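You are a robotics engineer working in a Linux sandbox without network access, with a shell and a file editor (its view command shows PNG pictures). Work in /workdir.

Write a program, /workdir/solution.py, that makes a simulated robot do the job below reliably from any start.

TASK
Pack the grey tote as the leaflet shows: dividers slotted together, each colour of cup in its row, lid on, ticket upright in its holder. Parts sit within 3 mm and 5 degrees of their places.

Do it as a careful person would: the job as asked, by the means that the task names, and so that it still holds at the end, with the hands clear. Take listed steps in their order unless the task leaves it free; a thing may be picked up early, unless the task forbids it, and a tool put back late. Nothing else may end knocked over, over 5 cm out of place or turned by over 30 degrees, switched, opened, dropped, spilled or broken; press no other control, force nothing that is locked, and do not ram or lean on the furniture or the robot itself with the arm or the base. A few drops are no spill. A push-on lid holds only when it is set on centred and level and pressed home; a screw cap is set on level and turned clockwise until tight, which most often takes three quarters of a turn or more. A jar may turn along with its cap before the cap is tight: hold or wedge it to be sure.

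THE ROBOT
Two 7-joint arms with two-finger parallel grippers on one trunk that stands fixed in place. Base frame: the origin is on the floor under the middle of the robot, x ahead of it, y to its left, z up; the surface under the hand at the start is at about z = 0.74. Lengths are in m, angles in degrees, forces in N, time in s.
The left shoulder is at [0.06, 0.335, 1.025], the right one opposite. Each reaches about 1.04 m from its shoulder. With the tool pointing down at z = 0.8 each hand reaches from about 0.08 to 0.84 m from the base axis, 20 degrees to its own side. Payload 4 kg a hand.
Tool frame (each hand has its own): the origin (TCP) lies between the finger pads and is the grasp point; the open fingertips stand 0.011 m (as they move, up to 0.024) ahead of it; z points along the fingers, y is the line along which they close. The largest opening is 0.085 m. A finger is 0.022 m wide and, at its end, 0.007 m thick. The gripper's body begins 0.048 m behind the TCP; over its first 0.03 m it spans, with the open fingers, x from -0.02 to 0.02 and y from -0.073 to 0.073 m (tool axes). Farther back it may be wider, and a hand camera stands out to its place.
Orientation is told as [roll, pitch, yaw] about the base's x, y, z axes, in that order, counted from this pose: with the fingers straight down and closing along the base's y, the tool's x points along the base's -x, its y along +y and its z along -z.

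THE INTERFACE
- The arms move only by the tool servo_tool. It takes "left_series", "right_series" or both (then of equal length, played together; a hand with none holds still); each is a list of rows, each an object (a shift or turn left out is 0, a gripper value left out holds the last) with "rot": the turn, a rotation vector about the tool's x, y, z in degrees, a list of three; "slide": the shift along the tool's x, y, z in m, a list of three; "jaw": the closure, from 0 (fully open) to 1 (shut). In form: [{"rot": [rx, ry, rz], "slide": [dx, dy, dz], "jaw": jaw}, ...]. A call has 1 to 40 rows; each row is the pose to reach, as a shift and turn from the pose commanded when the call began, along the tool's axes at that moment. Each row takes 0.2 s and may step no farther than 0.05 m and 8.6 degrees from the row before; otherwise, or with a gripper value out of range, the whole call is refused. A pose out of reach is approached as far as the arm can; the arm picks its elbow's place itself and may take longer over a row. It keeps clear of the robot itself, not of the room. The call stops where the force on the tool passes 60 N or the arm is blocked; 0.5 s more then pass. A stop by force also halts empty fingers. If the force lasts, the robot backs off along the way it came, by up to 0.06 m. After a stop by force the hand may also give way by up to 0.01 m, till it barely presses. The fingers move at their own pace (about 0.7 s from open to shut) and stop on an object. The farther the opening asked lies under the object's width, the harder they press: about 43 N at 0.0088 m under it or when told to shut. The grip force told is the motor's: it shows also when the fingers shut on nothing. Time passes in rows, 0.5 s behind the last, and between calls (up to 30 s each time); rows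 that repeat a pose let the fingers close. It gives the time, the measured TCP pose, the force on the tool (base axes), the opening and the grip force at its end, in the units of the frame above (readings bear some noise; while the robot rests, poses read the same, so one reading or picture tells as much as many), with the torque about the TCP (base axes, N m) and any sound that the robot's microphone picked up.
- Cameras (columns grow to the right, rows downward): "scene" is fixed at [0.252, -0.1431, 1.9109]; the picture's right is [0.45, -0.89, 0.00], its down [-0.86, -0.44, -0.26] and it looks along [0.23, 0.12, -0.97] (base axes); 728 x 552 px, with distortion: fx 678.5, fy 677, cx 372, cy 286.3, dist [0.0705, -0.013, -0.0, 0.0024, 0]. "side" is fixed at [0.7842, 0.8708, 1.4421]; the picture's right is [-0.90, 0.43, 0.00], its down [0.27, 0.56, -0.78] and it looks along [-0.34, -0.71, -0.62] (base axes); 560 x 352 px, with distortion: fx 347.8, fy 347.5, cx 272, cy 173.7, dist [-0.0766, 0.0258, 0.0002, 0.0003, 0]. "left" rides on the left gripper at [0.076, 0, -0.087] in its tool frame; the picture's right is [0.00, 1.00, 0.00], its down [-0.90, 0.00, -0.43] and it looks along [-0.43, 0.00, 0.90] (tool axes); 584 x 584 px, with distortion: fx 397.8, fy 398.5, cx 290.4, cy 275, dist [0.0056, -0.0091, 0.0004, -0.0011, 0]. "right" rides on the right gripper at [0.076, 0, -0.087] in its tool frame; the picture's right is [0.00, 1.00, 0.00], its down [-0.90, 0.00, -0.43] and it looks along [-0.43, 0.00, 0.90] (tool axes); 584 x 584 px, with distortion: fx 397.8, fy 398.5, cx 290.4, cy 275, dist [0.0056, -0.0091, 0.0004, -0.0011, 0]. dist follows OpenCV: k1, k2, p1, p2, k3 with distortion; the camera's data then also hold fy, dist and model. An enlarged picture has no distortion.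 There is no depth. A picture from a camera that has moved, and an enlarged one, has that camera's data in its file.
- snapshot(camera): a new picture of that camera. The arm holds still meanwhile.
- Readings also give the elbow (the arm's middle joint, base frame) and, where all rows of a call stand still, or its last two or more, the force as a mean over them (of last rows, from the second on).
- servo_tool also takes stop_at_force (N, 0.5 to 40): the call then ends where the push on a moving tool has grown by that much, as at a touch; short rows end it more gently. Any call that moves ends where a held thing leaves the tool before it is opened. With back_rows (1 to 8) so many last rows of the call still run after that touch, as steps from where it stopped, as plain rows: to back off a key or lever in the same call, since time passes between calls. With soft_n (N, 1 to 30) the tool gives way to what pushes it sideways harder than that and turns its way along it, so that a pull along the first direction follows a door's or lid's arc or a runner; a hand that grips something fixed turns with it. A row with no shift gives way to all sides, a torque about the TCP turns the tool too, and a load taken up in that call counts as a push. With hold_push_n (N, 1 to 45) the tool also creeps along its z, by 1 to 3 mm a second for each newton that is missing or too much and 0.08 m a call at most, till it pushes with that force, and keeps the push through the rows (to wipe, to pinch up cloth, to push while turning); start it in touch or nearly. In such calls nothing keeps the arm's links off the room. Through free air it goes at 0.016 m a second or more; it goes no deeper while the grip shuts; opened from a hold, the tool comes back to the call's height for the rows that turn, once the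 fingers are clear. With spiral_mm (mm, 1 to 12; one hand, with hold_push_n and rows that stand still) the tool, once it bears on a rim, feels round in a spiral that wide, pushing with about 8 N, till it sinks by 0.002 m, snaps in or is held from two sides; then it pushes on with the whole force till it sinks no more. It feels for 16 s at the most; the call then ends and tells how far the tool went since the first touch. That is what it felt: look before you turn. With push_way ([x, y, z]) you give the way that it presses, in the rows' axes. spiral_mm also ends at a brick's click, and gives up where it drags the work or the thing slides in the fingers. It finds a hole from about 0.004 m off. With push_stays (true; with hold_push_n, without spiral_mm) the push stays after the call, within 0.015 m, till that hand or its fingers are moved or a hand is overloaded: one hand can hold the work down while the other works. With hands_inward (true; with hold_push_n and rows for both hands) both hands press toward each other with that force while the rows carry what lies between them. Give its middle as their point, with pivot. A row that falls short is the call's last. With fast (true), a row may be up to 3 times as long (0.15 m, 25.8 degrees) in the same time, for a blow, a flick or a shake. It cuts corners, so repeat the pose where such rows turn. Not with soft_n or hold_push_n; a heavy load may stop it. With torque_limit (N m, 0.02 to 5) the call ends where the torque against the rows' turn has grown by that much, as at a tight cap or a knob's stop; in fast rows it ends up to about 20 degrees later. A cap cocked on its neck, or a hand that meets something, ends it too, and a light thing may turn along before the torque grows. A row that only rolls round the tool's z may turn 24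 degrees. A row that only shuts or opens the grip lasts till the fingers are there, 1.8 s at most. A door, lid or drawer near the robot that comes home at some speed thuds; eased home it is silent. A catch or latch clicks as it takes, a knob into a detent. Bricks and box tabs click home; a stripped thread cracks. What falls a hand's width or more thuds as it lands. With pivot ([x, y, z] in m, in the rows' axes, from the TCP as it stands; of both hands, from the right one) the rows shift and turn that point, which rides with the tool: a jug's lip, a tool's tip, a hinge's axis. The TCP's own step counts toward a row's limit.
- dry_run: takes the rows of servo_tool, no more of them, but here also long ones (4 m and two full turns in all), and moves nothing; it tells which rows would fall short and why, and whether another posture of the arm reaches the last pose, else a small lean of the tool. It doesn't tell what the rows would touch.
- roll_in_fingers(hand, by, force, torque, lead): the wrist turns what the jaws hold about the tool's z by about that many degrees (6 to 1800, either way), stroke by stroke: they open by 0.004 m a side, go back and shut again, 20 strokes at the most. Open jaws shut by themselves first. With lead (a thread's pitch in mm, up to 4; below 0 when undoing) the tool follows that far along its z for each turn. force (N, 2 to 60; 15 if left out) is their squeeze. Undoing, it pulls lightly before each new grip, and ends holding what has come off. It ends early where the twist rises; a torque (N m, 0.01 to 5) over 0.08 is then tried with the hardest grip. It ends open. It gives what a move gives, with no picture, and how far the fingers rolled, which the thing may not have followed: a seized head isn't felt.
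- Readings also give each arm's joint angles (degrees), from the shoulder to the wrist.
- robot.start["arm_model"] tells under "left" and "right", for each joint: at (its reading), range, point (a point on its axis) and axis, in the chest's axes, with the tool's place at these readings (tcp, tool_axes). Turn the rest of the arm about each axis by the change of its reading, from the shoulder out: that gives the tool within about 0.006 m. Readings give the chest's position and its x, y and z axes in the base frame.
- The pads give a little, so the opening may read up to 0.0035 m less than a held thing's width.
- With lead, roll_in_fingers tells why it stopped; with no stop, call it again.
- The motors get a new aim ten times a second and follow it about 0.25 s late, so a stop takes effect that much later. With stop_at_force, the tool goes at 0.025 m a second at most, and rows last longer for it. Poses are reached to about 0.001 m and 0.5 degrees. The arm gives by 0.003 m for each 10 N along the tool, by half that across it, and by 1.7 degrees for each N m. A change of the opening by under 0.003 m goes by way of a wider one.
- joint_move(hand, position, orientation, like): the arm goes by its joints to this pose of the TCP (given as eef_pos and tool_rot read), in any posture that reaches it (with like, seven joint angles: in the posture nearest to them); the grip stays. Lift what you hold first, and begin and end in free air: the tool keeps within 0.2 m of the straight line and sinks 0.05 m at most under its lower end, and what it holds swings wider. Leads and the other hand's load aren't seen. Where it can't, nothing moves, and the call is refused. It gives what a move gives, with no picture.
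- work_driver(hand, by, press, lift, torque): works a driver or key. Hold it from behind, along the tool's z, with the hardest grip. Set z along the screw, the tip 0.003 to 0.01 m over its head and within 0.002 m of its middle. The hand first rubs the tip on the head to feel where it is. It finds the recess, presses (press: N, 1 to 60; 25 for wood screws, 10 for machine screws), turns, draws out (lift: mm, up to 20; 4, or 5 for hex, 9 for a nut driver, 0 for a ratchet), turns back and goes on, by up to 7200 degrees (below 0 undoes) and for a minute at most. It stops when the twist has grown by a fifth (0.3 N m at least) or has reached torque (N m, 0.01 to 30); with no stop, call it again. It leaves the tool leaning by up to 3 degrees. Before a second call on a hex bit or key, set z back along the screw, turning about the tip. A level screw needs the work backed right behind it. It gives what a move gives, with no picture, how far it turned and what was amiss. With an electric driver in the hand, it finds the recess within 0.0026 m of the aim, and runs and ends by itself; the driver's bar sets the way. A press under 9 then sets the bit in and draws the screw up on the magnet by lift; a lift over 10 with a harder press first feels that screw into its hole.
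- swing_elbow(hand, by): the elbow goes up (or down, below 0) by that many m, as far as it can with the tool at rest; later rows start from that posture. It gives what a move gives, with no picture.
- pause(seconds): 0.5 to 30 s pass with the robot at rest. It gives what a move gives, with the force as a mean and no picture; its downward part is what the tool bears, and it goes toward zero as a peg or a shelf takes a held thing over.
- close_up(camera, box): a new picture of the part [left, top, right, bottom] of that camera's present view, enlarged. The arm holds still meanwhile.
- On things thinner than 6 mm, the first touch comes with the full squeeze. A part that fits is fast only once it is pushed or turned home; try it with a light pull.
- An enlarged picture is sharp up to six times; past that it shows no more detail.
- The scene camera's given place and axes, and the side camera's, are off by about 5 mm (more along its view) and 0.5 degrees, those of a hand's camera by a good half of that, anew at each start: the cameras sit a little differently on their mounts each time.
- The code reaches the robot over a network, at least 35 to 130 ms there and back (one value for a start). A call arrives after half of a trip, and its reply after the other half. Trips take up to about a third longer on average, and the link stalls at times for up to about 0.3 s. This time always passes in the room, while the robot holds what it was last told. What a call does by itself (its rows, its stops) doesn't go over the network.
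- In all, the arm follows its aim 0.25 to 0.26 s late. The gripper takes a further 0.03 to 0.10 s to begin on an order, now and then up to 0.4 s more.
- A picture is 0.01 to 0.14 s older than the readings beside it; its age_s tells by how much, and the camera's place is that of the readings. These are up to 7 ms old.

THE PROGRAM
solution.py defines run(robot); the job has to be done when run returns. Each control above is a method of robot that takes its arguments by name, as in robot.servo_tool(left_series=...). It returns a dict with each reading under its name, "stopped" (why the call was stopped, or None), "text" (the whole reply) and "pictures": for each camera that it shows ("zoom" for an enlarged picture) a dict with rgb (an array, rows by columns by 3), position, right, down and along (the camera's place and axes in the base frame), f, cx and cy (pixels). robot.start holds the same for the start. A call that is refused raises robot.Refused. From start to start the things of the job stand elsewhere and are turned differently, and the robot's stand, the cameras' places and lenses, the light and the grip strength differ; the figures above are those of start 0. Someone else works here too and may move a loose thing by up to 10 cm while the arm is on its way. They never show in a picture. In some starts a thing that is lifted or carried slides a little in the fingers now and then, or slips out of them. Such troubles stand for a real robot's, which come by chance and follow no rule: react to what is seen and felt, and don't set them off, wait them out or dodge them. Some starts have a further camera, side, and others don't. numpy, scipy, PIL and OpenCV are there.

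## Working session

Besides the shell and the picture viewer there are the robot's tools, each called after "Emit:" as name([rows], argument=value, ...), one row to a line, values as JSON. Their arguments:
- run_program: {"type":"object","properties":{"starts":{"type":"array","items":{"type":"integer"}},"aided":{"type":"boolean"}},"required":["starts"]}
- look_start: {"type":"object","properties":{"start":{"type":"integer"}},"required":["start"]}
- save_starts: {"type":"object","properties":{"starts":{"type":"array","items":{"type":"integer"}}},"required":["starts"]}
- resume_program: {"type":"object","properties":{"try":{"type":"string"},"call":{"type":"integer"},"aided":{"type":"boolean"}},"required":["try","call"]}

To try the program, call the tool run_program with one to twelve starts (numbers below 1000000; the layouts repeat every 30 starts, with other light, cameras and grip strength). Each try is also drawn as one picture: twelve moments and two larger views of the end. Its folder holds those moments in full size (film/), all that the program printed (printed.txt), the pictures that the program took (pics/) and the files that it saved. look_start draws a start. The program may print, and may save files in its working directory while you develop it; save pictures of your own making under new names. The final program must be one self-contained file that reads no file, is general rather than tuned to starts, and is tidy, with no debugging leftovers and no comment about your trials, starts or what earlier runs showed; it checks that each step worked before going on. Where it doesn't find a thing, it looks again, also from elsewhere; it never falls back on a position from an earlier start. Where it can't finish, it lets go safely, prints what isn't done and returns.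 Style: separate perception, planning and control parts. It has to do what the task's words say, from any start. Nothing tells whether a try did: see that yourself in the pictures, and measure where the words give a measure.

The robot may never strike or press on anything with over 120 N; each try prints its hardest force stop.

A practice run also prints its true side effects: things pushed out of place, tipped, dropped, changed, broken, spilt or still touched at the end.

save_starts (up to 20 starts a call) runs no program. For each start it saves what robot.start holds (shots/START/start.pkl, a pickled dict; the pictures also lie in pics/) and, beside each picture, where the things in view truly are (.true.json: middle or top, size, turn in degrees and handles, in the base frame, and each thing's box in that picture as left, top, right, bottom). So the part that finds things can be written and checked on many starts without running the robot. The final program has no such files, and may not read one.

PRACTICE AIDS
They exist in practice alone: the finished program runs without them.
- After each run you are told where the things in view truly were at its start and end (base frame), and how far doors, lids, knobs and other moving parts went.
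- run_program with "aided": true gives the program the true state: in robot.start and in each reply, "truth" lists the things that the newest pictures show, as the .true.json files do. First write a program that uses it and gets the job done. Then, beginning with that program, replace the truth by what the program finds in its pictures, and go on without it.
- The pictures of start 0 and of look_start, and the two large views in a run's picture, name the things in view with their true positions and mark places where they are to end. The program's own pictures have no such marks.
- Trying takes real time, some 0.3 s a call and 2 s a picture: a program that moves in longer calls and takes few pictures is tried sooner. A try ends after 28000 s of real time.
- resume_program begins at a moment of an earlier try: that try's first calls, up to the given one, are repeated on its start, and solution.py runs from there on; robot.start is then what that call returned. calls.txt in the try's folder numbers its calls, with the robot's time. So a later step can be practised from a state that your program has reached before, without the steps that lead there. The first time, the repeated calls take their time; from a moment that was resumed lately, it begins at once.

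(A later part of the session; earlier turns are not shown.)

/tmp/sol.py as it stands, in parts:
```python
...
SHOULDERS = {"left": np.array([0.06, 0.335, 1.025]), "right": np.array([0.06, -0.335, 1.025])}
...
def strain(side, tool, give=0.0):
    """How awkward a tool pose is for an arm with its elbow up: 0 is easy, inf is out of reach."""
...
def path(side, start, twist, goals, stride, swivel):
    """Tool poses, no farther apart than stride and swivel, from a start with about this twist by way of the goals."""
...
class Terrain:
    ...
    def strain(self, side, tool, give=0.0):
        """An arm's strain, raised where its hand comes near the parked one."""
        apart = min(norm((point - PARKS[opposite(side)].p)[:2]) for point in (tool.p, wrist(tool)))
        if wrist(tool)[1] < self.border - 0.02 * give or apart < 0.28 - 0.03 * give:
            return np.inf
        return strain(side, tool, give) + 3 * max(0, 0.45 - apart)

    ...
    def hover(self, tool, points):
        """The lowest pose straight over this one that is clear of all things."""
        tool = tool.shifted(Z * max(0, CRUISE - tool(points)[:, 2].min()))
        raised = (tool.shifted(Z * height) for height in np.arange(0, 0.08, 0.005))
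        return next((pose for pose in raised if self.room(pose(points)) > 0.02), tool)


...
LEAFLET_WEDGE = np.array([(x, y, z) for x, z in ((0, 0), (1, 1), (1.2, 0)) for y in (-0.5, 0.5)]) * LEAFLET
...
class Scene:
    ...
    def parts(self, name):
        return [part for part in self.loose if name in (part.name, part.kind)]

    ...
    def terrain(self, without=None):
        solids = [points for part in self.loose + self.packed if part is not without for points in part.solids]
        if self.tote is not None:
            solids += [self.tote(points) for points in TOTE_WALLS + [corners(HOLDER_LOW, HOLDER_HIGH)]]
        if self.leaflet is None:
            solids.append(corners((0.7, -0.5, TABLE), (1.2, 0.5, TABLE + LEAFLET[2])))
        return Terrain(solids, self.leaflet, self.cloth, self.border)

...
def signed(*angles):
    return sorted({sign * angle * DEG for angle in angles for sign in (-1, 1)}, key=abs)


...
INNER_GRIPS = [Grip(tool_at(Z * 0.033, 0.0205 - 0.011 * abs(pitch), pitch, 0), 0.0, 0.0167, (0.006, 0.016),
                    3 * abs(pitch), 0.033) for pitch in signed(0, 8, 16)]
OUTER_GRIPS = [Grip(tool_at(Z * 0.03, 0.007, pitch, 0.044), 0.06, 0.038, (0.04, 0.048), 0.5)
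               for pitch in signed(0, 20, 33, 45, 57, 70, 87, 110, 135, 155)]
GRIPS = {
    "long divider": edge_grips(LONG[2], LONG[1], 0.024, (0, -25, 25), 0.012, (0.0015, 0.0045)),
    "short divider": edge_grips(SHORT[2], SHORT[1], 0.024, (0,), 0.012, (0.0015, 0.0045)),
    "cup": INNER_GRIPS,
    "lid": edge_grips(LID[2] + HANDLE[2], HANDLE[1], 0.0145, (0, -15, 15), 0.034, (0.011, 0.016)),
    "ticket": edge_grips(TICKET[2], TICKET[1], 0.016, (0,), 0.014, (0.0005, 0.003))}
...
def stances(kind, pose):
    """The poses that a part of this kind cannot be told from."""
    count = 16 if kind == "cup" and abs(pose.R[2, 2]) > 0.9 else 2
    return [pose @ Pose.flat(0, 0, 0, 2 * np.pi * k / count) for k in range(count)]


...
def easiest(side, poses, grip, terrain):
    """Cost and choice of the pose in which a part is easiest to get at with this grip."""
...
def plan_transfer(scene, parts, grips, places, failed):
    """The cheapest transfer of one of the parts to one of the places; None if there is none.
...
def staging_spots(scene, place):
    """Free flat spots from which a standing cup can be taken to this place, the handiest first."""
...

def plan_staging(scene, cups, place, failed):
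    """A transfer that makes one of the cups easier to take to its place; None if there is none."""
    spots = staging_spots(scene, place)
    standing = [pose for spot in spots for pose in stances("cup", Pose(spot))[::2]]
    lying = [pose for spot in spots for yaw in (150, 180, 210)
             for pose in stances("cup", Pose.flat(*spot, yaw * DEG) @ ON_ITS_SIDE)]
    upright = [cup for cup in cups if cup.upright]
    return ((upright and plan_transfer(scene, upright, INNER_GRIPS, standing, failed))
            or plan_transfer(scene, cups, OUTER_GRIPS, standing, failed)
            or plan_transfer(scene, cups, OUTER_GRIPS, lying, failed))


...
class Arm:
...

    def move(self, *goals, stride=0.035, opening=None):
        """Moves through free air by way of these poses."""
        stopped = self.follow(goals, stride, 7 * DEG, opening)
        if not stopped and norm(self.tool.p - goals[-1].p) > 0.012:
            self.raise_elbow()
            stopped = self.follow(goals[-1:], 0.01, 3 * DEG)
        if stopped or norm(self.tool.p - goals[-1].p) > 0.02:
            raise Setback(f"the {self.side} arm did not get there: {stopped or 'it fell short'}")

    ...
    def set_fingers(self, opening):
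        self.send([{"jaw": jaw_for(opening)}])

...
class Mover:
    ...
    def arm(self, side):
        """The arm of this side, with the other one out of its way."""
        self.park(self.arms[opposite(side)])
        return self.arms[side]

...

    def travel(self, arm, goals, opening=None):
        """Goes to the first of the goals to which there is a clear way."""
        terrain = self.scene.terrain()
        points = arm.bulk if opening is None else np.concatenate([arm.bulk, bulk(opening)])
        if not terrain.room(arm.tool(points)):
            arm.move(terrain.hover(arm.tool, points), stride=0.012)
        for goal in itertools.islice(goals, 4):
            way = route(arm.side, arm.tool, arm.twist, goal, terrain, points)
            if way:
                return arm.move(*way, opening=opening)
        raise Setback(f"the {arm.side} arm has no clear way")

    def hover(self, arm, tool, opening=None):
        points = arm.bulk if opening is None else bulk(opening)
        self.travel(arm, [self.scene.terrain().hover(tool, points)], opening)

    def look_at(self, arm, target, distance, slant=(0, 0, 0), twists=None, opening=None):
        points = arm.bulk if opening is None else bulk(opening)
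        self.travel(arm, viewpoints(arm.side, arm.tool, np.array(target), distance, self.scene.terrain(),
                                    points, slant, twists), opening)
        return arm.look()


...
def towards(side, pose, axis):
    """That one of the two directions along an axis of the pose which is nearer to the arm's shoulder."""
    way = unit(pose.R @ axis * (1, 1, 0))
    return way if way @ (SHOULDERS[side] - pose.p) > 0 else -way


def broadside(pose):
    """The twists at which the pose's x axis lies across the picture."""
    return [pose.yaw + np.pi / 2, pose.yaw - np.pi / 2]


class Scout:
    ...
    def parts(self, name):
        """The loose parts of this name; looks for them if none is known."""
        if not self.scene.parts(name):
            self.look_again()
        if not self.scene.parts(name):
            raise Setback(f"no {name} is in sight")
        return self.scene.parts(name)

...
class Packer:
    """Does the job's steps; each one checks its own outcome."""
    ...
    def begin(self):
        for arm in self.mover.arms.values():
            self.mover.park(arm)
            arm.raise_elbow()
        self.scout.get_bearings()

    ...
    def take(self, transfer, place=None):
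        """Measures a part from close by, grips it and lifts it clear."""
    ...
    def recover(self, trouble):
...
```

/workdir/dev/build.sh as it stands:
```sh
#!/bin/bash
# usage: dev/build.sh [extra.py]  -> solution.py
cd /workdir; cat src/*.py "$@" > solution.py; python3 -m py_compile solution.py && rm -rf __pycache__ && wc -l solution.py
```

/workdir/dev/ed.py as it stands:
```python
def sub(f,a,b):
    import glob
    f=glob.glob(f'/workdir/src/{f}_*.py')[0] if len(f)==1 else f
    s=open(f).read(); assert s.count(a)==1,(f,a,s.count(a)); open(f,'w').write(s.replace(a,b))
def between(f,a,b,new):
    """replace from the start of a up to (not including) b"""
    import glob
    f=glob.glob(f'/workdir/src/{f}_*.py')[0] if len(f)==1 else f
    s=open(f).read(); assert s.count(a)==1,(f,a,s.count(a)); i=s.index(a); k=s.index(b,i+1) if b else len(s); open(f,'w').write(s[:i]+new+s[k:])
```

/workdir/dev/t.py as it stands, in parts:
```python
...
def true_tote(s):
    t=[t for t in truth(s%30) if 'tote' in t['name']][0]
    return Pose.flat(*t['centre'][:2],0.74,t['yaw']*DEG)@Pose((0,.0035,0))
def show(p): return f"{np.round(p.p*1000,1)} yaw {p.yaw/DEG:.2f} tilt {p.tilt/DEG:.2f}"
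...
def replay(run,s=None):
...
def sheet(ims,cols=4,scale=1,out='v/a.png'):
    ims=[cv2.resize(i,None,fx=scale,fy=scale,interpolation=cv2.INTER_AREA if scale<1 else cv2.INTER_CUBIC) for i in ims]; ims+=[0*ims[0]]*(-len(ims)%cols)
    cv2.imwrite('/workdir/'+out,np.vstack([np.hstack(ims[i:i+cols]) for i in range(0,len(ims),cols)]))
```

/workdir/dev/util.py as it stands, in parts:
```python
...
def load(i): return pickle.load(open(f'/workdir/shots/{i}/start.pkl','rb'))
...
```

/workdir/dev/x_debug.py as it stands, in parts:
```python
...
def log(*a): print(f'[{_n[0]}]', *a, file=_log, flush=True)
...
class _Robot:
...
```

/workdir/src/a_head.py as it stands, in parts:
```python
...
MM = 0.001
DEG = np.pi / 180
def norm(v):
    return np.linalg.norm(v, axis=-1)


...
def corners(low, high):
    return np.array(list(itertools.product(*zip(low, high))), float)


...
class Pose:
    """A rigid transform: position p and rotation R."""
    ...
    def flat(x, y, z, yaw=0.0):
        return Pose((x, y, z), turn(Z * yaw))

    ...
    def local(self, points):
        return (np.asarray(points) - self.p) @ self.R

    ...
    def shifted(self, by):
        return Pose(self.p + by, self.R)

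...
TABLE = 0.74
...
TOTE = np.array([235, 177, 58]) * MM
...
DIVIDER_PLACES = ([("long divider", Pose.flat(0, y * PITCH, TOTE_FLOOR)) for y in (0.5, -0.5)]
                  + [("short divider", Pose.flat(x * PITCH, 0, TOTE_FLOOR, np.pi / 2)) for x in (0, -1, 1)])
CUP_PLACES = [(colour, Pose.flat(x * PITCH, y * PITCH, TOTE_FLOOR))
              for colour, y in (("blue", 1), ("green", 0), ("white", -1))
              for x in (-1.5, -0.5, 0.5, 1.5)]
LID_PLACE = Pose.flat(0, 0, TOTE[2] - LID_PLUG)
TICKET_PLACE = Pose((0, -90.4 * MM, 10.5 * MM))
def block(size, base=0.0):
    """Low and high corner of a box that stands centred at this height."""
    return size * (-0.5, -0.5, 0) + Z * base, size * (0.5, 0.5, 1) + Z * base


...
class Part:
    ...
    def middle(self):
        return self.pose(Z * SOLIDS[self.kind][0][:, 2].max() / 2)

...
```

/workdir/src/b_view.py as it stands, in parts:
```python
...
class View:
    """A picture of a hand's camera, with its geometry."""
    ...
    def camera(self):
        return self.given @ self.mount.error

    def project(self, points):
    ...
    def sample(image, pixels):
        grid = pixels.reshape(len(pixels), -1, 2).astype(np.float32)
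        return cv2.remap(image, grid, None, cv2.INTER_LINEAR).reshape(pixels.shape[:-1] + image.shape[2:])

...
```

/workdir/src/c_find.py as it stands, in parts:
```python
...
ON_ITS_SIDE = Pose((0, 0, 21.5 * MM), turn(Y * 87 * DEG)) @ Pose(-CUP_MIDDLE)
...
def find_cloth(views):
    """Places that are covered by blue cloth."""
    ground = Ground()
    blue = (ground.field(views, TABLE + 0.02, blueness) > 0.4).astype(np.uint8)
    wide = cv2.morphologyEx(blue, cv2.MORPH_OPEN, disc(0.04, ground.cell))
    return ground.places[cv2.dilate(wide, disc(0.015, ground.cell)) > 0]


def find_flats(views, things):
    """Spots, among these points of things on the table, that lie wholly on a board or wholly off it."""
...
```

```bash
cd /workdir && grep "look" runs/018_start123/log.txt | awk -F'[][]' '($2>=533 && $2<=556)'; python3 - <<'E'
import sys; sys.path.insert(0,'dev')
from t import *
R=replay('018',123)
data=pickle.load(open('runs/018_start123/data.pkl','rb'))
i=[k for k,e in enumerate(data) if e['call']>=552][1]
sc=R[i].scene; vs=[R[k] for k in range(6,14)]
sc0=R[27].scene
things=[p.middle[None] for p in sc0.loose if p.upright]+[sc.leaflet(LEAFLET_WEDGE[:2])]
sc.flats=find_flats(vs,np.concatenate(things+[sc.tote(corners(*block(TOTE)))])); sc.cloth=find_cloth(vs)
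print(show(sc.tote),show(sc.leaflet),sc.border,[(p.name,show(p.pose)) for p in sc.loose])
goal=sc.tote@CUP_PLACES[-1][1]; print(show(goal))
T=sc.terrain()
print([(s,[round(easiest(s,stances('cup',goal),g,T)[0],2) for g in INNER_GRIPS]) for s in SHOULDERS])
spots=staging_spots(sc,goal); print(np.round(spots,3))
cup=sc.parts('cup')[0]; T2=sc.terrain(without=cup)
for g in OUTER_GRIPS:
    a=easiest('right',stances('cup',cup.pose),g,T2)[0]
    if a<9: print(round(np.arctan2(-g.tool.R[0,2],-g.tool.R[2,2])/DEG),round(a,2),[round(easiest('right',stances('cup',Pose(s)),g,T2)[0],1) for s in spots])
E
```

```text
[535]    look 87 r fill/choose/take/close_views
[537]    look 88 r pack/fill/choose/take
[554]    look 89 r fill/choose/take/close_views
[556]    look 90 r pack/fill/choose/take
[572.3 -47.3 740. ] yaw -17.10 tilt 0.00 [800. -84. 740.] yaw -2.00 tilt 0.00 -0.6139184732167151 [('ticket', '[517.9 206.4 747.4] yaw 86.70 tilt 0.14'), ('lid', '[766.  366.2 748. ] yaw 80.08 tilt 0.49'), ('white cup', '[ 592.2 -419.   768.8] yaw 140.26 tilt 87.02')]
[ 638.4 -128.3  744. ] yaw -17.10 tilt 0.00
[('left', [inf, np.float64(1.44), np.float64(2.83), np.float64(0.97), np.float64(1.98)]), ('right', [1.25, np.float64(0.77), 1.25, np.float64(0.9), 0.75])]
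[[ 0.48 -0.2   0.74]
 [ 0.54 -0.2   0.74]
 [ 0.6  -0.2   0.74]
 [ 0.69 -0.2   0.74]
 [ 0.57 -0.32  0.75]
 [ 0.72 -0.14  0.74]
 [ 0.51 -0.35  0.75]
 [ 0.6   0.1   0.74]
 [ 0.66  0.07  0.74]
 [ 0.72  0.07  0.74]]
-87 0.21 [inf, inf, inf, inf, inf, inf, inf, inf, inf, inf]
-110 0.21 [inf, inf, inf, inf, inf, inf, inf, inf, inf, inf]
```

```bash
cd /workdir && python3 - <<'E'
import sys; sys.path.insert(0,'dev')
from t import *
G=[g for g in OUTER_GRIPS]
pit=lambda g: round(np.arctan2(-g.tool.R[0,2],-g.tool.R[2,2])/DEG)
for y in (-0.2,-0.45):
  print('y',y)
  for x in (0.35,0.45,0.55,0.65,0.75,0.85):
    row=[]
    for yaw in range(0,360,30):
        pose=Pose.flat(x,y,TABLE,yaw*DEG)@ON_ITS_SIDE
        c=min(max(strain('right',p@g.tool),strain('right',(p@g.tool).shifted(Z*.08))) for g in G if 30<abs(pit(g))<60 for p in stances('cup',pose) if (p@g.tool).R[2,2]<-0.3)
        row.append(c)
    put={a:min(max(strain('right',p@g.tool),strain('right',(p@g.tool).shifted(Z*.08))) for g in G if pit(g)==a for p in stances('cup',Pose((x,y,TABLE)))) for a in (-57,-45,-33,33,45,57)}
    print(x,np.round(row,1),np.round(list(put.values()),1))
E
```

```text
y -0.2
0.35 [0.  0.  0.  0.  0.1 inf inf inf inf 0.4 0.  0. ] [ 0.  0.  0. inf inf inf]
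0.45 [0.  0.  0.  0.  0.1 inf inf inf inf 0.2 0.  0. ] [ 0.  0.  0. inf inf inf]
0.55 [0.1 0.1 0.  0.  0.1 inf inf inf inf 0.1 0.  0. ] [0.  0.  0.  0.7 0.8 0.8]
0.65 [inf inf inf 0.  0.  0.5 inf inf 0.3 0.  0.  inf] [0.2 0.  0.  0.4 0.6 0.9]
0.75 [inf inf inf inf 0.  0.1 inf 0.6 0.  0.  inf inf] [0.4 0.1 0.  0.2 0.4 0.8]
0.85 [inf inf inf inf inf 0.  0.3 0.1 0.2 inf inf inf] [0.4 0.2 0.4 0.  0.2 0.6]
y -0.45
0.35 [0.  0.  0.  0.4 inf inf inf inf 0.2 0.  0.  0. ] [ 0.  0.  0. inf inf inf]
0.45 [0.  0.  0.  0.2 inf inf inf inf 0.2 0.  0.  0. ] [ 0.  0.  0. inf inf inf]
0.55 [0.  0.  0.  0.1 inf inf inf inf 0.1 0.  0.  0. ] [0.  0.  0.  0.7 0.8 inf]
0.65 [inf inf 0.  0.  0.2 inf inf 0.5 0.  0.  inf inf] [0.3 0.  0.  0.4 0.6 0.9]
0.75 [inf inf inf 0.  0.  0.6 inf 0.1 0.  inf inf inf] [0.2 0.1 0.  0.2 0.4 0.7]
0.85 [inf inf inf inf 0.1 0.1 0.3 0.  inf inf inf inf] [0.4 0.2 0.4 0.  0.3 0.7]
```

```bash
cd /workdir && python3 - <<'E'
import sys; sys.path.insert(0,'dev')
from ed import *
between('e','def plan_staging',None,'''def easy_to_stand(pose):
    """Whether an arm can take a cup that lies like this by a grip that also suits it when it stands."""
    tools = [stance @ grip.tool for stance in stances("cup", pose) for grip in OUTER_GRIPS[5:7]]
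    return any(tool.R[2, 2] < 0 and strain(side, tool) < 0.2 for tool in tools for side in SHOULDERS)


def plan_staging(scene, cups, place, failed):
    """A transfer that makes one of the cups easier to take to its place; None if there is none."""
    spots = staging_spots(scene, place)
    standing = [pose for spot in spots for pose in stances("cup", Pose(spot))[::2]]
    lying = [Pose.flat(*spot, yaw) @ ON_ITS_SIDE for spot in spots for yaw in signed(30, 90, 125)]
    lying = [stance for pose in lying if easy_to_stand(pose) for stance in stances("cup", pose)]
    upright = [cup for cup in cups if cup.upright]
    return ((upright and plan_transfer(scene, upright, INNER_GRIPS, standing, failed))
            or plan_transfer(scene, cups, OUTER_GRIPS, standing, failed)
            or plan_transfer(scene, cups, OUTER_GRIPS, lying, failed))
''')
sub('g','def move(self, *goals, stride=0.035, opening=None):','def move(self, *goals, stride=0.035, opening=None, within=0.02):')
sub('g','if stopped or norm(self.tool.p - goals[-1].p) > 0.02:','if stopped or norm(self.tool.p - goals[-1].p) > within:')
sub('g','def travel(self, arm, goals, opening=None):','def travel(self, arm, goals, opening=None, within=0.02):')
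sub('g','return arm.move(*way, opening=opening)','return arm.move(*way, opening=opening, within=within)')
sub('g','points, slant, twists), opening)','points, slant, twists), opening, 0.08)')
E
python3 - <<'E'
import sys; sys.path.insert(0,'/workdir/dev')
from t import *
pit=lambda g: round(np.arctan2(-g.tool.R[0,2],-g.tool.R[2,2])/DEG)
print([pit(g) for g in OUTER_GRIPS[5:7]])
out=[]
for s in range(30):
    t0=true_tote(s); row=[]
    for kind,places in (('cup',[p for _,p in CUP_PLACES]),('long divider',[p for k,p in DIVIDER_PLACES[:2]]),('short divider',[p for k,p in DIVIDER_PLACES[2:]]),('lid',[LID_PLACE]),('ticket',[TICKET_PLACE])):
        m=-10
        for dx in range(-5,65,5):
            t=t0.shifted(X*dx*MM)
            sides=['left'] if kind!='cup' else ['left','right']
            ok=all(any(max(strain(sd,p@g.tool),strain(sd,(p@g.tool).shifted(Z*.08)))<np.inf for sd in sides for g in GRIPS[kind][::-1] for p in stances(kind,t@pl)) for pl in places)
            if not ok: break
            m=dx
        row.append(m)
    if min(row)<60: print(s,np.round(t0.p[:2],3),round(t0.yaw/DEG),row)
E
```

```text
[-45, 45]
4 [ 0.69 -0.01] -95 [45, 35, 60, 55, 60]
6 [ 0.68 -0.04] 79 [45, 10, 60, 35, -10]
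11 [ 0.71 -0.05] -178 [5, 60, 5, 60, 60]
13 [ 0.7  -0.01] -72 [30, 60, 60, 60, 60]
17 [0.57 0.06] 62 [60, 60, 60, 60, 35]
18 [0.6  0.04] 82 [60, 60, 60, 60, 50]
25 [ 0.64 -0.03] 87 [60, 60, 60, 60, 15]
```

```bash
cd /workdir && grep "look" runs/018_start127/log.txt | sed -n 21,34p | cut -c1-70; grep -n "TAKE" runs/018_start127/log.txt | cut -c1-110; python3 - <<'E'
import sys; sys.path.insert(0,'dev')
from t import *
R=replay('018',127)
ims=[]
for i in (22,24,25):
    v=R[i]; c=v.project(np.array([[0.425,0.411,0.773]]))[0]
    w=330 if i==22 else 220
    im=cv2.getRectSubPix(cv2.imread(v.name),(w,w),(float(c[0]),float(c[1]))); ims.append(cv2.resize(im,(600,600),interpolation=cv2.INTER_CUBIC))
sheet(ims,3,1)
E
```

```text
[54]    look 19 l begin/get_bearings/orbit
[57]    look 20 l pack/fill/take/close_views
[59]    look 21 l pack/fill/take
[68]    look 22 l pack/fill/take/close_views
[70]    look 23 l take/measure/look_again/sweep
[72]    look 24 l take/measure/look_again/sweep
[74]    look 25 l take/measure/look_again/sweep
[76]    look 26 l take/measure/look_again/sweep
[79]    look 27 r take/measure/look_again/sweep
[81]    look 28 r take/measure/look_again/sweep
[83]    look 29 r take/measure/look_again/sweep
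[85]    look 30 r take/measure/look_again/sweep
[88]    look 31 l pack/fill/take/close_views
[90]    look 32 l pack/fill/take
77:[54] TAKE long divider [423.2 411.3 747.9] yaw -87.5 tilt 0.1 left cost 1.37 free 0.012 pitch -0
96:[66] TAKE long divider [422.8 411.  748.3] yaw -87.5 tilt 0.0 left cost 1.37 free 0.012 pitch -0
137:[85] TAKE long divider [449.2 412.1 747.7] yaw -87.5 tilt 0.0 left cost 0.73 free 0.012 pitch -0
```

View /workdir/v/a.png

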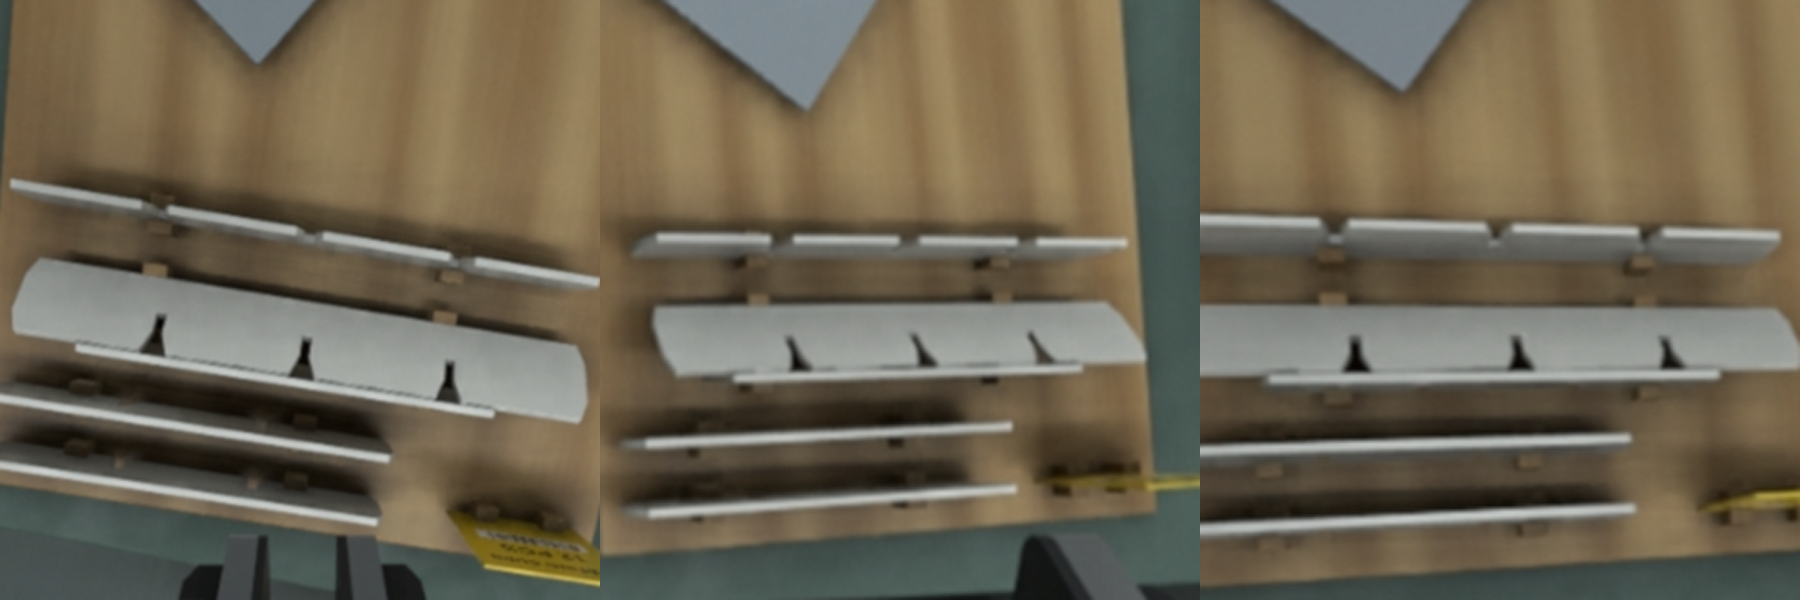

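```bash
cd /workdir && python3 - <<'E'
import sys; sys.path.insert(0,'dev')
from t import *
ims=[]
for s in (123,125,129,130,132):
    R=replay('018',s); data=pickle.load(open(f'runs/018_start{s}/data.pkl','rb'))
    idx=[k for k,e in enumerate(data) if 'close_views' in e['tag'] and any(p[0]=='lid' for p in e['scene']['packed']) and 'take' in e['tag']][:2]
    pose=[p for p in R[idx[1]+1].scene.loose if p.kind=='ticket'][0].pose
    for i in idx:
        v=R[i]; sgn=1 if pose.local(v.camera.p)[1]<0 else -1
        g=np.array([[(sgn*x,0,z) for x in np.arange(-36,36,.4)] for z in np.arange(76,-6,-.4)])*MM
        ims.append(View.sample(cv2.imread(v.name),v.project(pose(g))))
sheet(ims,10,1)
E
```

```text
(no output)
```

View /workdir/v/a.png

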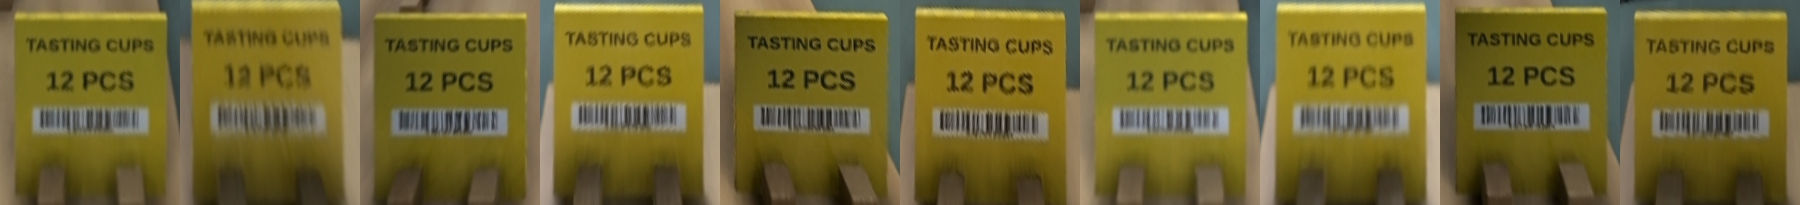

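```bash
cd /workdir && cat > dev/x_drops.py <<'E'

# ---- development only: drops plates and photographs them
def run(robot):
    rob = _Robot(robot); P = Packer(rob); P.begin(); sc = P.scene; rng = np.random.default_rng(int(robot.start['left_eef_pos'][0]*1e4)); out = []
    lid = sc.parts('lid')[0]; where = list(rng.permutation(['tote', 'lid', 'table', 'rim'])) 
    for k, kind in enumerate(['ticket', 'long divider', 'short divider', 'long divider', 'short divider', 'short divider']):
        try:
            parts = sc.parts(kind)
            t = min((plan_transfer(sc, [p], GRIPS[kind], [p.pose], ()) for p in parts), key=lambda t: t.cost + rng.random() if t else 99)
            arm = P.take(t); old = t.part.pose
            w = 'rack' if k in (1, 2) else where.pop() if k else rng.choice(['rack', 'lid', 'table', 'tote'])
            if w == 'rack': pose = Pose.flat(*(old.p + np.append(rng.normal(0, [0.006, 0.015]), 0)), old.yaw + rng.normal(0, 2) * DEG)
            else:
                c = {'tote': sc.tote.p, 'rim': sc.tote((0.05, 0.07, 0)), 'lid': lid.pose((0, 0.05, 0)), 'table': (sc.tote.p + old.p) / 2}[w]
                pose = Pose.flat(*c[:2], TABLE, old.yaw + rng.normal(0, 25) * DEG)
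            P.mover.hover(arm, pose @ arm.grip.tool); arm.load = None; arm.set_fingers(0.03); arm.grip = None
            v = P.mover.look_at(arm, (*pose.p[:2], TABLE + 0.02), 0.36, opening=0.085)
            T = rob.r.snapshot(camera=arm.side)['truth']; _data.append(dict(_data[-1], tag='extra'))
            cand = [q for q in T if kind.split()[0] in q['name'] and all(norm(np.array(q['centre']) - o['centre']) > 0.01 for o in out)
                    and all(norm(np.array(q['centre']) - p.middle) > 0.006 for p in sc.parts(kind))]
            q = min(cand, key=lambda q: norm(np.array(q['centre'][:2]) - pose.p[:2])) if cand else dict(centre=[*pose.p[:2], TABLE + 0.02], yaw=pose.yaw / DEG, name='?')
            log('DROP', kind, w, q); fl = Pose.flat(*q['centre'], q['yaw'] * DEG); first = len(_data)
            for s in (0, 0.55, -0.45):
                P.mover.look_at(arm, fl.p, 0.3, towards(arm.side, fl, Y) * s, broadside(fl))
            out.append(dict(q, kind=kind, where=w, wide=first - 2, first=first)); pickle.dump(out, open('drops.pkl', 'wb'))
        except Setback as e:
            log('SKIP', e); P.recover(e)
E
dev/build.sh dev/x_debug.py dev/x_drops.py
```

```text
2087 solution.py
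```

Emit:
run_program(starts=[140,141,144,147], aided=true)

```text
start 140: the program ran to its end; ended at 310 s after 173 calls; force stops 0; side effects: none; picture: runs/019_start140/film.png
truly, at the start (base frame, m): grey tote middle [0.527, 0.06, 0.769], turned 172.0 degrees; long divider middle [0.509, 0.413, 0.766], turned -91.0 degrees; long divider middle [0.535, 0.413, 0.766], turned -91.0 degrees; short divider middle [0.43, 0.452, 0.766], turned -91.0 degrees; short divider middle [0.456, 0.451, 0.766], turned -91.0 degrees; short divider middle [0.482, 0.414, 0.766], turned -91.0 degrees; white tasting cup middle [0.382, -0.438, 0.763], turned 15.0 degrees; white tasting cup middle [0.521, -0.208, 0.771], turned 106.0 degrees; white tasting cup middle [0.449, -0.099, 0.763], turned 75.0 degrees; white tasting cup middle [0.502, -0.486, 0.763], turned 117.0 degrees; green tasting cup middle [0.356, -0.211, 0.761], turned 76.0 degrees; green tasting cup middle [0.696, -0.097, 0.763], turned -4.0 degrees; green tasting cup middle [0.893, -0.32, 0.763], turned 179.0 degrees; green tasting cup middle [0.701, 0.031, 0.763], turned 82.0 degrees; blue tasting cup middle [0.686, -0.477, 0.761], turned -3.0 degrees; blue tasting cup middle [0.613, -0.293, 0.771], turned -31.0 degrees
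truly, at the end (base frame, m): grey tote middle [0.527, 0.06, 0.769], turned 172.0 degrees; long divider middle [0.526, 0.056, 0.816], turned 85.0 degrees; long divider middle [0.538, 0.412, 0.775], turned -93.0 degrees; short divider middle [0.43, 0.452, 0.766], turned -90.0 degrees; short divider middle [0.457, 0.451, 0.766], turned -90.0 degrees; short divider middle [0.477, 0.425, 0.766], turned 94.0 degrees; white tasting cup middle [0.382, -0.438, 0.763], turned 15.0 degrees; white tasting cup middle [0.521, -0.208, 0.771], turned 106.0 degrees; white tasting cup middle [0.449, -0.099, 0.763], turned 75.0 degrees; white tasting cup middle [0.502, -0.486, 0.763], turned 117.0 degrees; green tasting cup middle [0.356, -0.211, 0.761], turned 76.0 degrees; green tasting cup middle [0.696, -0.097, 0.763], turned -4.0 degrees; green tasting cup middle [0.893, -0.32, 0.763], turned 179.0 degrees; green tasting cup middle [0.701, 0.031, 0.763], turned 82.0 degrees; blue tasting cup middle [0.686, -0.477, 0.761], turned -3.0 degrees; blue tasting cup middle [0.613, -0.293, 0.771], turned -31.0 degrees

start 141: the program ran to its end; ended at 351 s after 206 calls; force stops 0; side effects: none; picture: runs/019_start141/film.png
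truly, at the start (base frame, m): grey tote middle [0.541, -0.006, 0.769], turned -134.0 degrees; long divider middle [0.519, 0.325, 0.766], turned -86.0 degrees; long divider middle [0.546, 0.327, 0.766], turned -86.0 degrees; short divider middle [0.437, 0.356, 0.766], turned -86.0 degrees; short divider middle [0.464, 0.358, 0.766], turned -86.0 degrees; short divider middle [0.493, 0.323, 0.766], turned -86.0 degrees; white tasting cup middle [0.424, -0.301, 0.763], turned -125.0 degrees; white tasting cup middle [0.516, -0.463, 0.763], turned 137.0 degrees; white tasting cup middle [0.908, -0.365, 0.763], turned 126.0 degrees; white tasting cup middle [0.628, -0.369, 0.771], turned -117.0 degrees; green tasting cup middle [0.472, -0.194, 0.771], turned -1.0 degrees; green tasting cup middle [0.642, -0.282, 0.771], turned -171.0 degrees; green tasting cup middle [0.64, -0.473, 0.763], turned 15.0 degrees; green tasting cup middle [0.508, -0.259, 0.771], turned -179.0 degrees; blue tasting cup middle [0.43, -0.414, 0.763], turned -15.0 degrees; blue tasting cup middle [0.737, -0.221, 0.771], turned 107.0 degrees
truly, at the end (base frame, m): grey tote middle [0.541, -0.006, 0.769], turned -134.0 degrees; long divider middle [0.54, -0.007, 0.762], turned 91.0 degrees; long divider middle [0.573, 0.32, 0.755], turned 94.0 degrees; short divider middle [0.439, 0.363, 0.775], turned -83.0 degrees; short divider middle [0.581, -0.061, 0.768], turned 46.0 degrees; short divider middle [0.7, 0.466, 0.756], turned 118.0 degrees; white tasting cup middle [0.424, -0.301, 0.763], turned -125.0 degrees; white tasting cup middle [0.516, -0.463, 0.763], turned 137.0 degrees; white tasting cup middle [0.908, -0.365, 0.763], turned 126.0 degrees; white tasting cup middle [0.628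, -0.369, 0.771], turned -117.0 degrees; green tasting cup middle [0.472, -0.194, 0.771], turned -1.0 degrees; green tasting cup middle [0.642, -0.282, 0.771], turned -171.0 degrees; green tasting cup middle [0.64, -0.473, 0.763], turned 15.0 degrees; green tasting cup middle [0.508, -0.259, 0.771], turned -179.0 degrees; blue tasting cup middle [0.43, -0.414, 0.763], turned -15.0 degrees; blue tasting cup middle [0.737, -0.221, 0.771], turned 107.0 degrees

start 144: the program crashed; ended at 76 s after 40 calls; force stops 0; side effects: none; picture: runs/019_start144/film.png
truly, at the start (base frame, m): grey tote middle [0.598, -0.036, 0.769], turned 4.0 degrees; long divider middle [0.48, 0.252, 0.766], turned -88.0 degrees; long divider middle [0.506, 0.253, 0.766], turned -88.0 degrees; short divider middle [0.399, 0.287, 0.766], turned -88.0 degrees; short divider middle [0.425, 0.287, 0.766], turned -88.0 degrees; short divider middle [0.453, 0.251, 0.766], turned -88.0 degrees; white tasting cup middle [0.642, -0.57, 0.763], turned -115.0 degrees; white tasting cup middle [0.68, -0.234, 0.763], turned -56.0 degrees; white tasting cup middle [0.399, -0.108, 0.763], turned 95.0 degrees; white tasting cup middle [0.86, -0.349, 0.763], turned -28.0 degrees; green tasting cup middle [0.511, -0.324, 0.771], turned 135.0 degrees; green tasting cup middle [0.526, -0.456, 0.771], turned 157.0 degrees; green tasting cup middle [0.588, -0.35, 0.771], turned -113.0 degrees; green tasting cup middle [0.737, -0.551, 0.763], turned 113.0 degrees; blue tasting cup middle [0.52, -0.549, 0.763], turned -130.0 degrees; blue tasting cup middle [0.401, -0.451, 0.771], turned -171.0 degrees
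truly, at the end (base frame, m): grey tote middle [0.598, -0.036, 0.769], turned 4.0 degrees; long divider middle [0.48, 0.252, 0.766], turned -88.0 degrees; long divider middle [0.506, 0.253, 0.766], turned -88.0 degrees; short divider middle [0.399, 0.287, 0.766], turned -88.0 degrees; short divider middle [0.425, 0.287, 0.766], turned -88.0 degrees; short divider middle [0.453, 0.251, 0.766], turned -88.0 degrees; white tasting cup middle [0.642, -0.57, 0.763], turned -115.0 degrees; white tasting cup middle [0.68, -0.234, 0.763], turned -56.0 degrees; white tasting cup middle [0.399, -0.108, 0.763], turned 95.0 degrees; white tasting cup middle [0.86, -0.349, 0.763], turned -28.0 degrees; green tasting cup middle [0.511, -0.324, 0.771], turned 135.0 degrees; green tasting cup middle [0.526, -0.456, 0.771], turned 157.0 degrees; green tasting cup middle [0.588, -0.35, 0.771], turned -113.0 degrees; green tasting cup middle [0.737, -0.551, 0.763], turned 113.0 degrees; blue tasting cup middle [0.52, -0.549, 0.763], turned -130.0 degrees; blue tasting cup middle [0.401, -0.451, 0.771], turned -171.0 degrees
Traceback (most recent call last):
  File "solution.py", line 2064, in run
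    rob = _Robot(robot); P = Packer(rob); P.begin(); sc = P.scene; rng = np.random.default_rng(int(robot.start['left_eef_pos'][0]*1e4)); out = []
                                          ~~~~~~~^^
  File "solution.py", line 1768, in begin
    self.scout.get_bearings()
    ~~~~~~~~~~~~~~~~~~~~~~~^^
  File "solution.py", line 1616, in get_bearings
    close = self.orbit("right") + self.orbit("left")
            ~~~~~~~~~~^^^^^^^^^
  File "solution.py", line 1604, in orbit
    return [self.mover.look_at(arm, tote(Z * TOTE[2]), distance, aside * slant, [ahead + roll * DEG])
            ~~~~~~~~~~~~~~~~~~^^^^^^^^^^^^^^^^^^^^^^^^^^^^^^^^^^^^^^^^^^^^^^^^^^^^^^^^^^^^^^^^^^^^^^^
  File "solution.py", line 1557, in look_at
    self.travel(arm, viewpoints(arm.side, arm.tool, np.array(target), distance, self.scene.terrain(),
    ~~~~~~~~~~~^^^^^^^^^^^^^^^^^^^^^^^^^^^^^^^^^^^^^^^^^^^^^^^^^^^^^^^^^^^^^^^^^^^^^^^^^^^^^^^^^^^^^^
  File "solution.py", line 1548, in travel
    return arm.move(*way, opening=opening, within=within)
           ~~~~~~~~^^^^^^^^^^^^^^^^^^^^^^^^^^^^^^^^^^^^^^
  File "solution.py", line 1447, in move
    raise Setback(f"the {self.side} arm did not get there: {stopped or 'it fell short'}")
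<run_path>.Setback: the right arm did not get there: it fell short

start 147: the program ran to its end; ended at 393 s after 211 calls; force stops 0; side effects: none; picture: runs/019_start147/film.png
truly, at the start (base frame, m): grey tote middle [0.542, 0.039, 0.769], turned -91.0 degrees; long divider middle [0.481, 0.354, 0.766], turned -91.0 degrees; long divider middle [0.508, 0.353, 0.766], turned -91.0 degrees; short divider middle [0.403, 0.393, 0.766], turned -91.0 degrees; short divider middle [0.429, 0.393, 0.766], turned -91.0 degrees; short divider middle [0.455, 0.354, 0.766], turned -91.0 degrees; white tasting cup middle [0.614, -0.459, 0.763], turned -20.0 degrees; white tasting cup middle [0.439, -0.424, 0.771], turned -92.0 degrees; white tasting cup middle [0.388, -0.038, 0.763], turned -44.0 degrees; white tasting cup middle [0.739, -0.444, 0.763], turned -69.0 degrees; green tasting cup middle [0.488, -0.241, 0.771], turned -93.0 degrees; green tasting cup middle [0.605, -0.24, 0.771], turned -96.0 degrees; green tasting cup middle [0.702, -0.199, 0.771], turned -3.0 degrees; green tasting cup middle [0.461, -0.133, 0.763], turned -130.0 degrees; blue tasting cup middle [0.37, -0.467, 0.763], turned -87.0 degrees; blue tasting cup middle [0.847, -0.252, 0.763], turned -56.0 degrees
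truly, at the end (base frame, m): grey tote middle [0.542, 0.039, 0.769], turned -91.0 degrees; long divider middle [0.547, 0.344, 0.761], turned -90.0 degrees; long divider middle [0.498, 0.353, 0.764], turned 89.0 degrees; short divider middle [0.397, 0.376, 0.78], turned 89.0 degrees; short divider middle [0.544, 0.038, 0.762], turned 109.0 degrees; short divider middle [0.615, 0.019, 0.762], turned 86.0 degrees; white tasting cup middle [0.614, -0.459, 0.763], turned -20.0 degrees; white tasting cup middle [0.439, -0.424, 0.771], turned -92.0 degrees; white tasting cup middle [0.388, -0.038, 0.763], turned -44.0 degrees; white tasting cup middle [0.739, -0.444, 0.763], turned -69.0 degrees; green tasting cup middle [0.488, -0.241, 0.771], turned -93.0 degrees; green tasting cup middle [0.605, -0.24, 0.771], turned -96.0 degrees; green tasting cup middle [0.702, -0.199, 0.771], turned -3.0 degrees; green tasting cup middle [0.461, -0.133, 0.763], turned -130.0 degrees; blue tasting cup middle [0.37, -0.467, 0.763], turned -87.0 degrees; blue tasting cup middle [0.847, -0.252, 0.763], turned -56.0 degrees
```

```bash
cd /workdir && tail -9 runs/019_start144/log.txt | cut -c1-130; tail -4 runs/019_start144/calls.txt | cut -c1-200; python3 - <<'E'
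import sys; sys.path.insert(0,'dev')
from t import *
ims=[]
for s in (140,141,147):
    R=replay('019',s); D=pickle.load(open(f'runs/019_start{s}/drops.pkl','rb'))
    for d in D:
        print(s,d['kind'],d['where'],d['centre'],d.get('tilt'),d['first'])
        v=R[d['first']]; c=v.project(np.array([d['centre']]))[0]
        ims.append(cv2.getRectSubPix(cv2.imread(v.name),(380,260),(float(c[0]),float(c[1]))))
sheet(ims,4,1)
E
```

```text
[32]    servo r 5  [626.6 -78.4 957.4] w85.1 el56 F [-0.2  0.2  0.5]  
[33]    look 8 r begin/get_bearings/orbit
[34]    swing r 0  [626.9 -78.7 956.9] w85.1 el56 F [ 1.6 -0.7  0.2]  
[35]    servo r 11  [611.3 -62.7 968.6] w85.1 el80 F [-0.1  0.   0.1]  
[36]    swing r 0  [611.3 -62.8 968.7] w85.1 el75 F [-0.2  0.1 -0.4]  
[37]    swing r 0  [611.3 -62.7 968.6] w85.1 el75 F [-0.8 -0.6 -0.2]  
[38]    servo r 16  [610.5 -62.3 969.7] w85.1 el74 F [-0.2 -0.2 -0.2]  
[39]    swing r 0  [610.5 -62.2 969.5] w85.1 el74 F [-0.6 -0.6  0. ]  
[40]    servo r 4  [593.9 -56.8 986.1] w85.1 el69 F [-0.2  1.  -0.4]  
37 72.9 s swing_elbow
38 73.7 s servo_tool
39 74.6 s swing_elbow
40 76.0 s servo_tool
140 ticket rack [np.float64(0.42742520174190757), np.float64(0.2941201465413103), 0.76] None 25
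140 long divider rack [0.538, 0.413, 0.775] 5 32
140 short divider rack [0.477, 0.425, 0.766] 0 39
140 long divider tote [0.526, 0.056, 0.816] 0 46
141 ticket table [np.float64(0.4956980109219716), np.float64(0.09985708640786845), 0.76] None 25
141 long divider rack [0.573, 0.321, 0.755] 71 32
141 short divider rack [0.439, 0.363, 0.775] 6 39
141 long divider tote [0.541, -0.007, 0.762] 0 46
141 short divider lid [0.7, 0.465, 0.756] 86 53
141 short divider rim [0.581, -0.061, 0.768] 77 60
147 ticket lid [np.float64(0.5814110201480026), np.float64(0.3402143913558002), 0.76] None 25
147 long divider rack [0.499, 0.353, 0.764] 33 32
147 short divider rack [0.398, 0.376, 0.78] 0 39
147 long divider lid [0.547, 0.344, 0.761] 90 46
147 short divider tote [0.544, 0.038, 0.762] 0 53
147 short divider rim [0.615, 0.019, 0.762] 0 60
```

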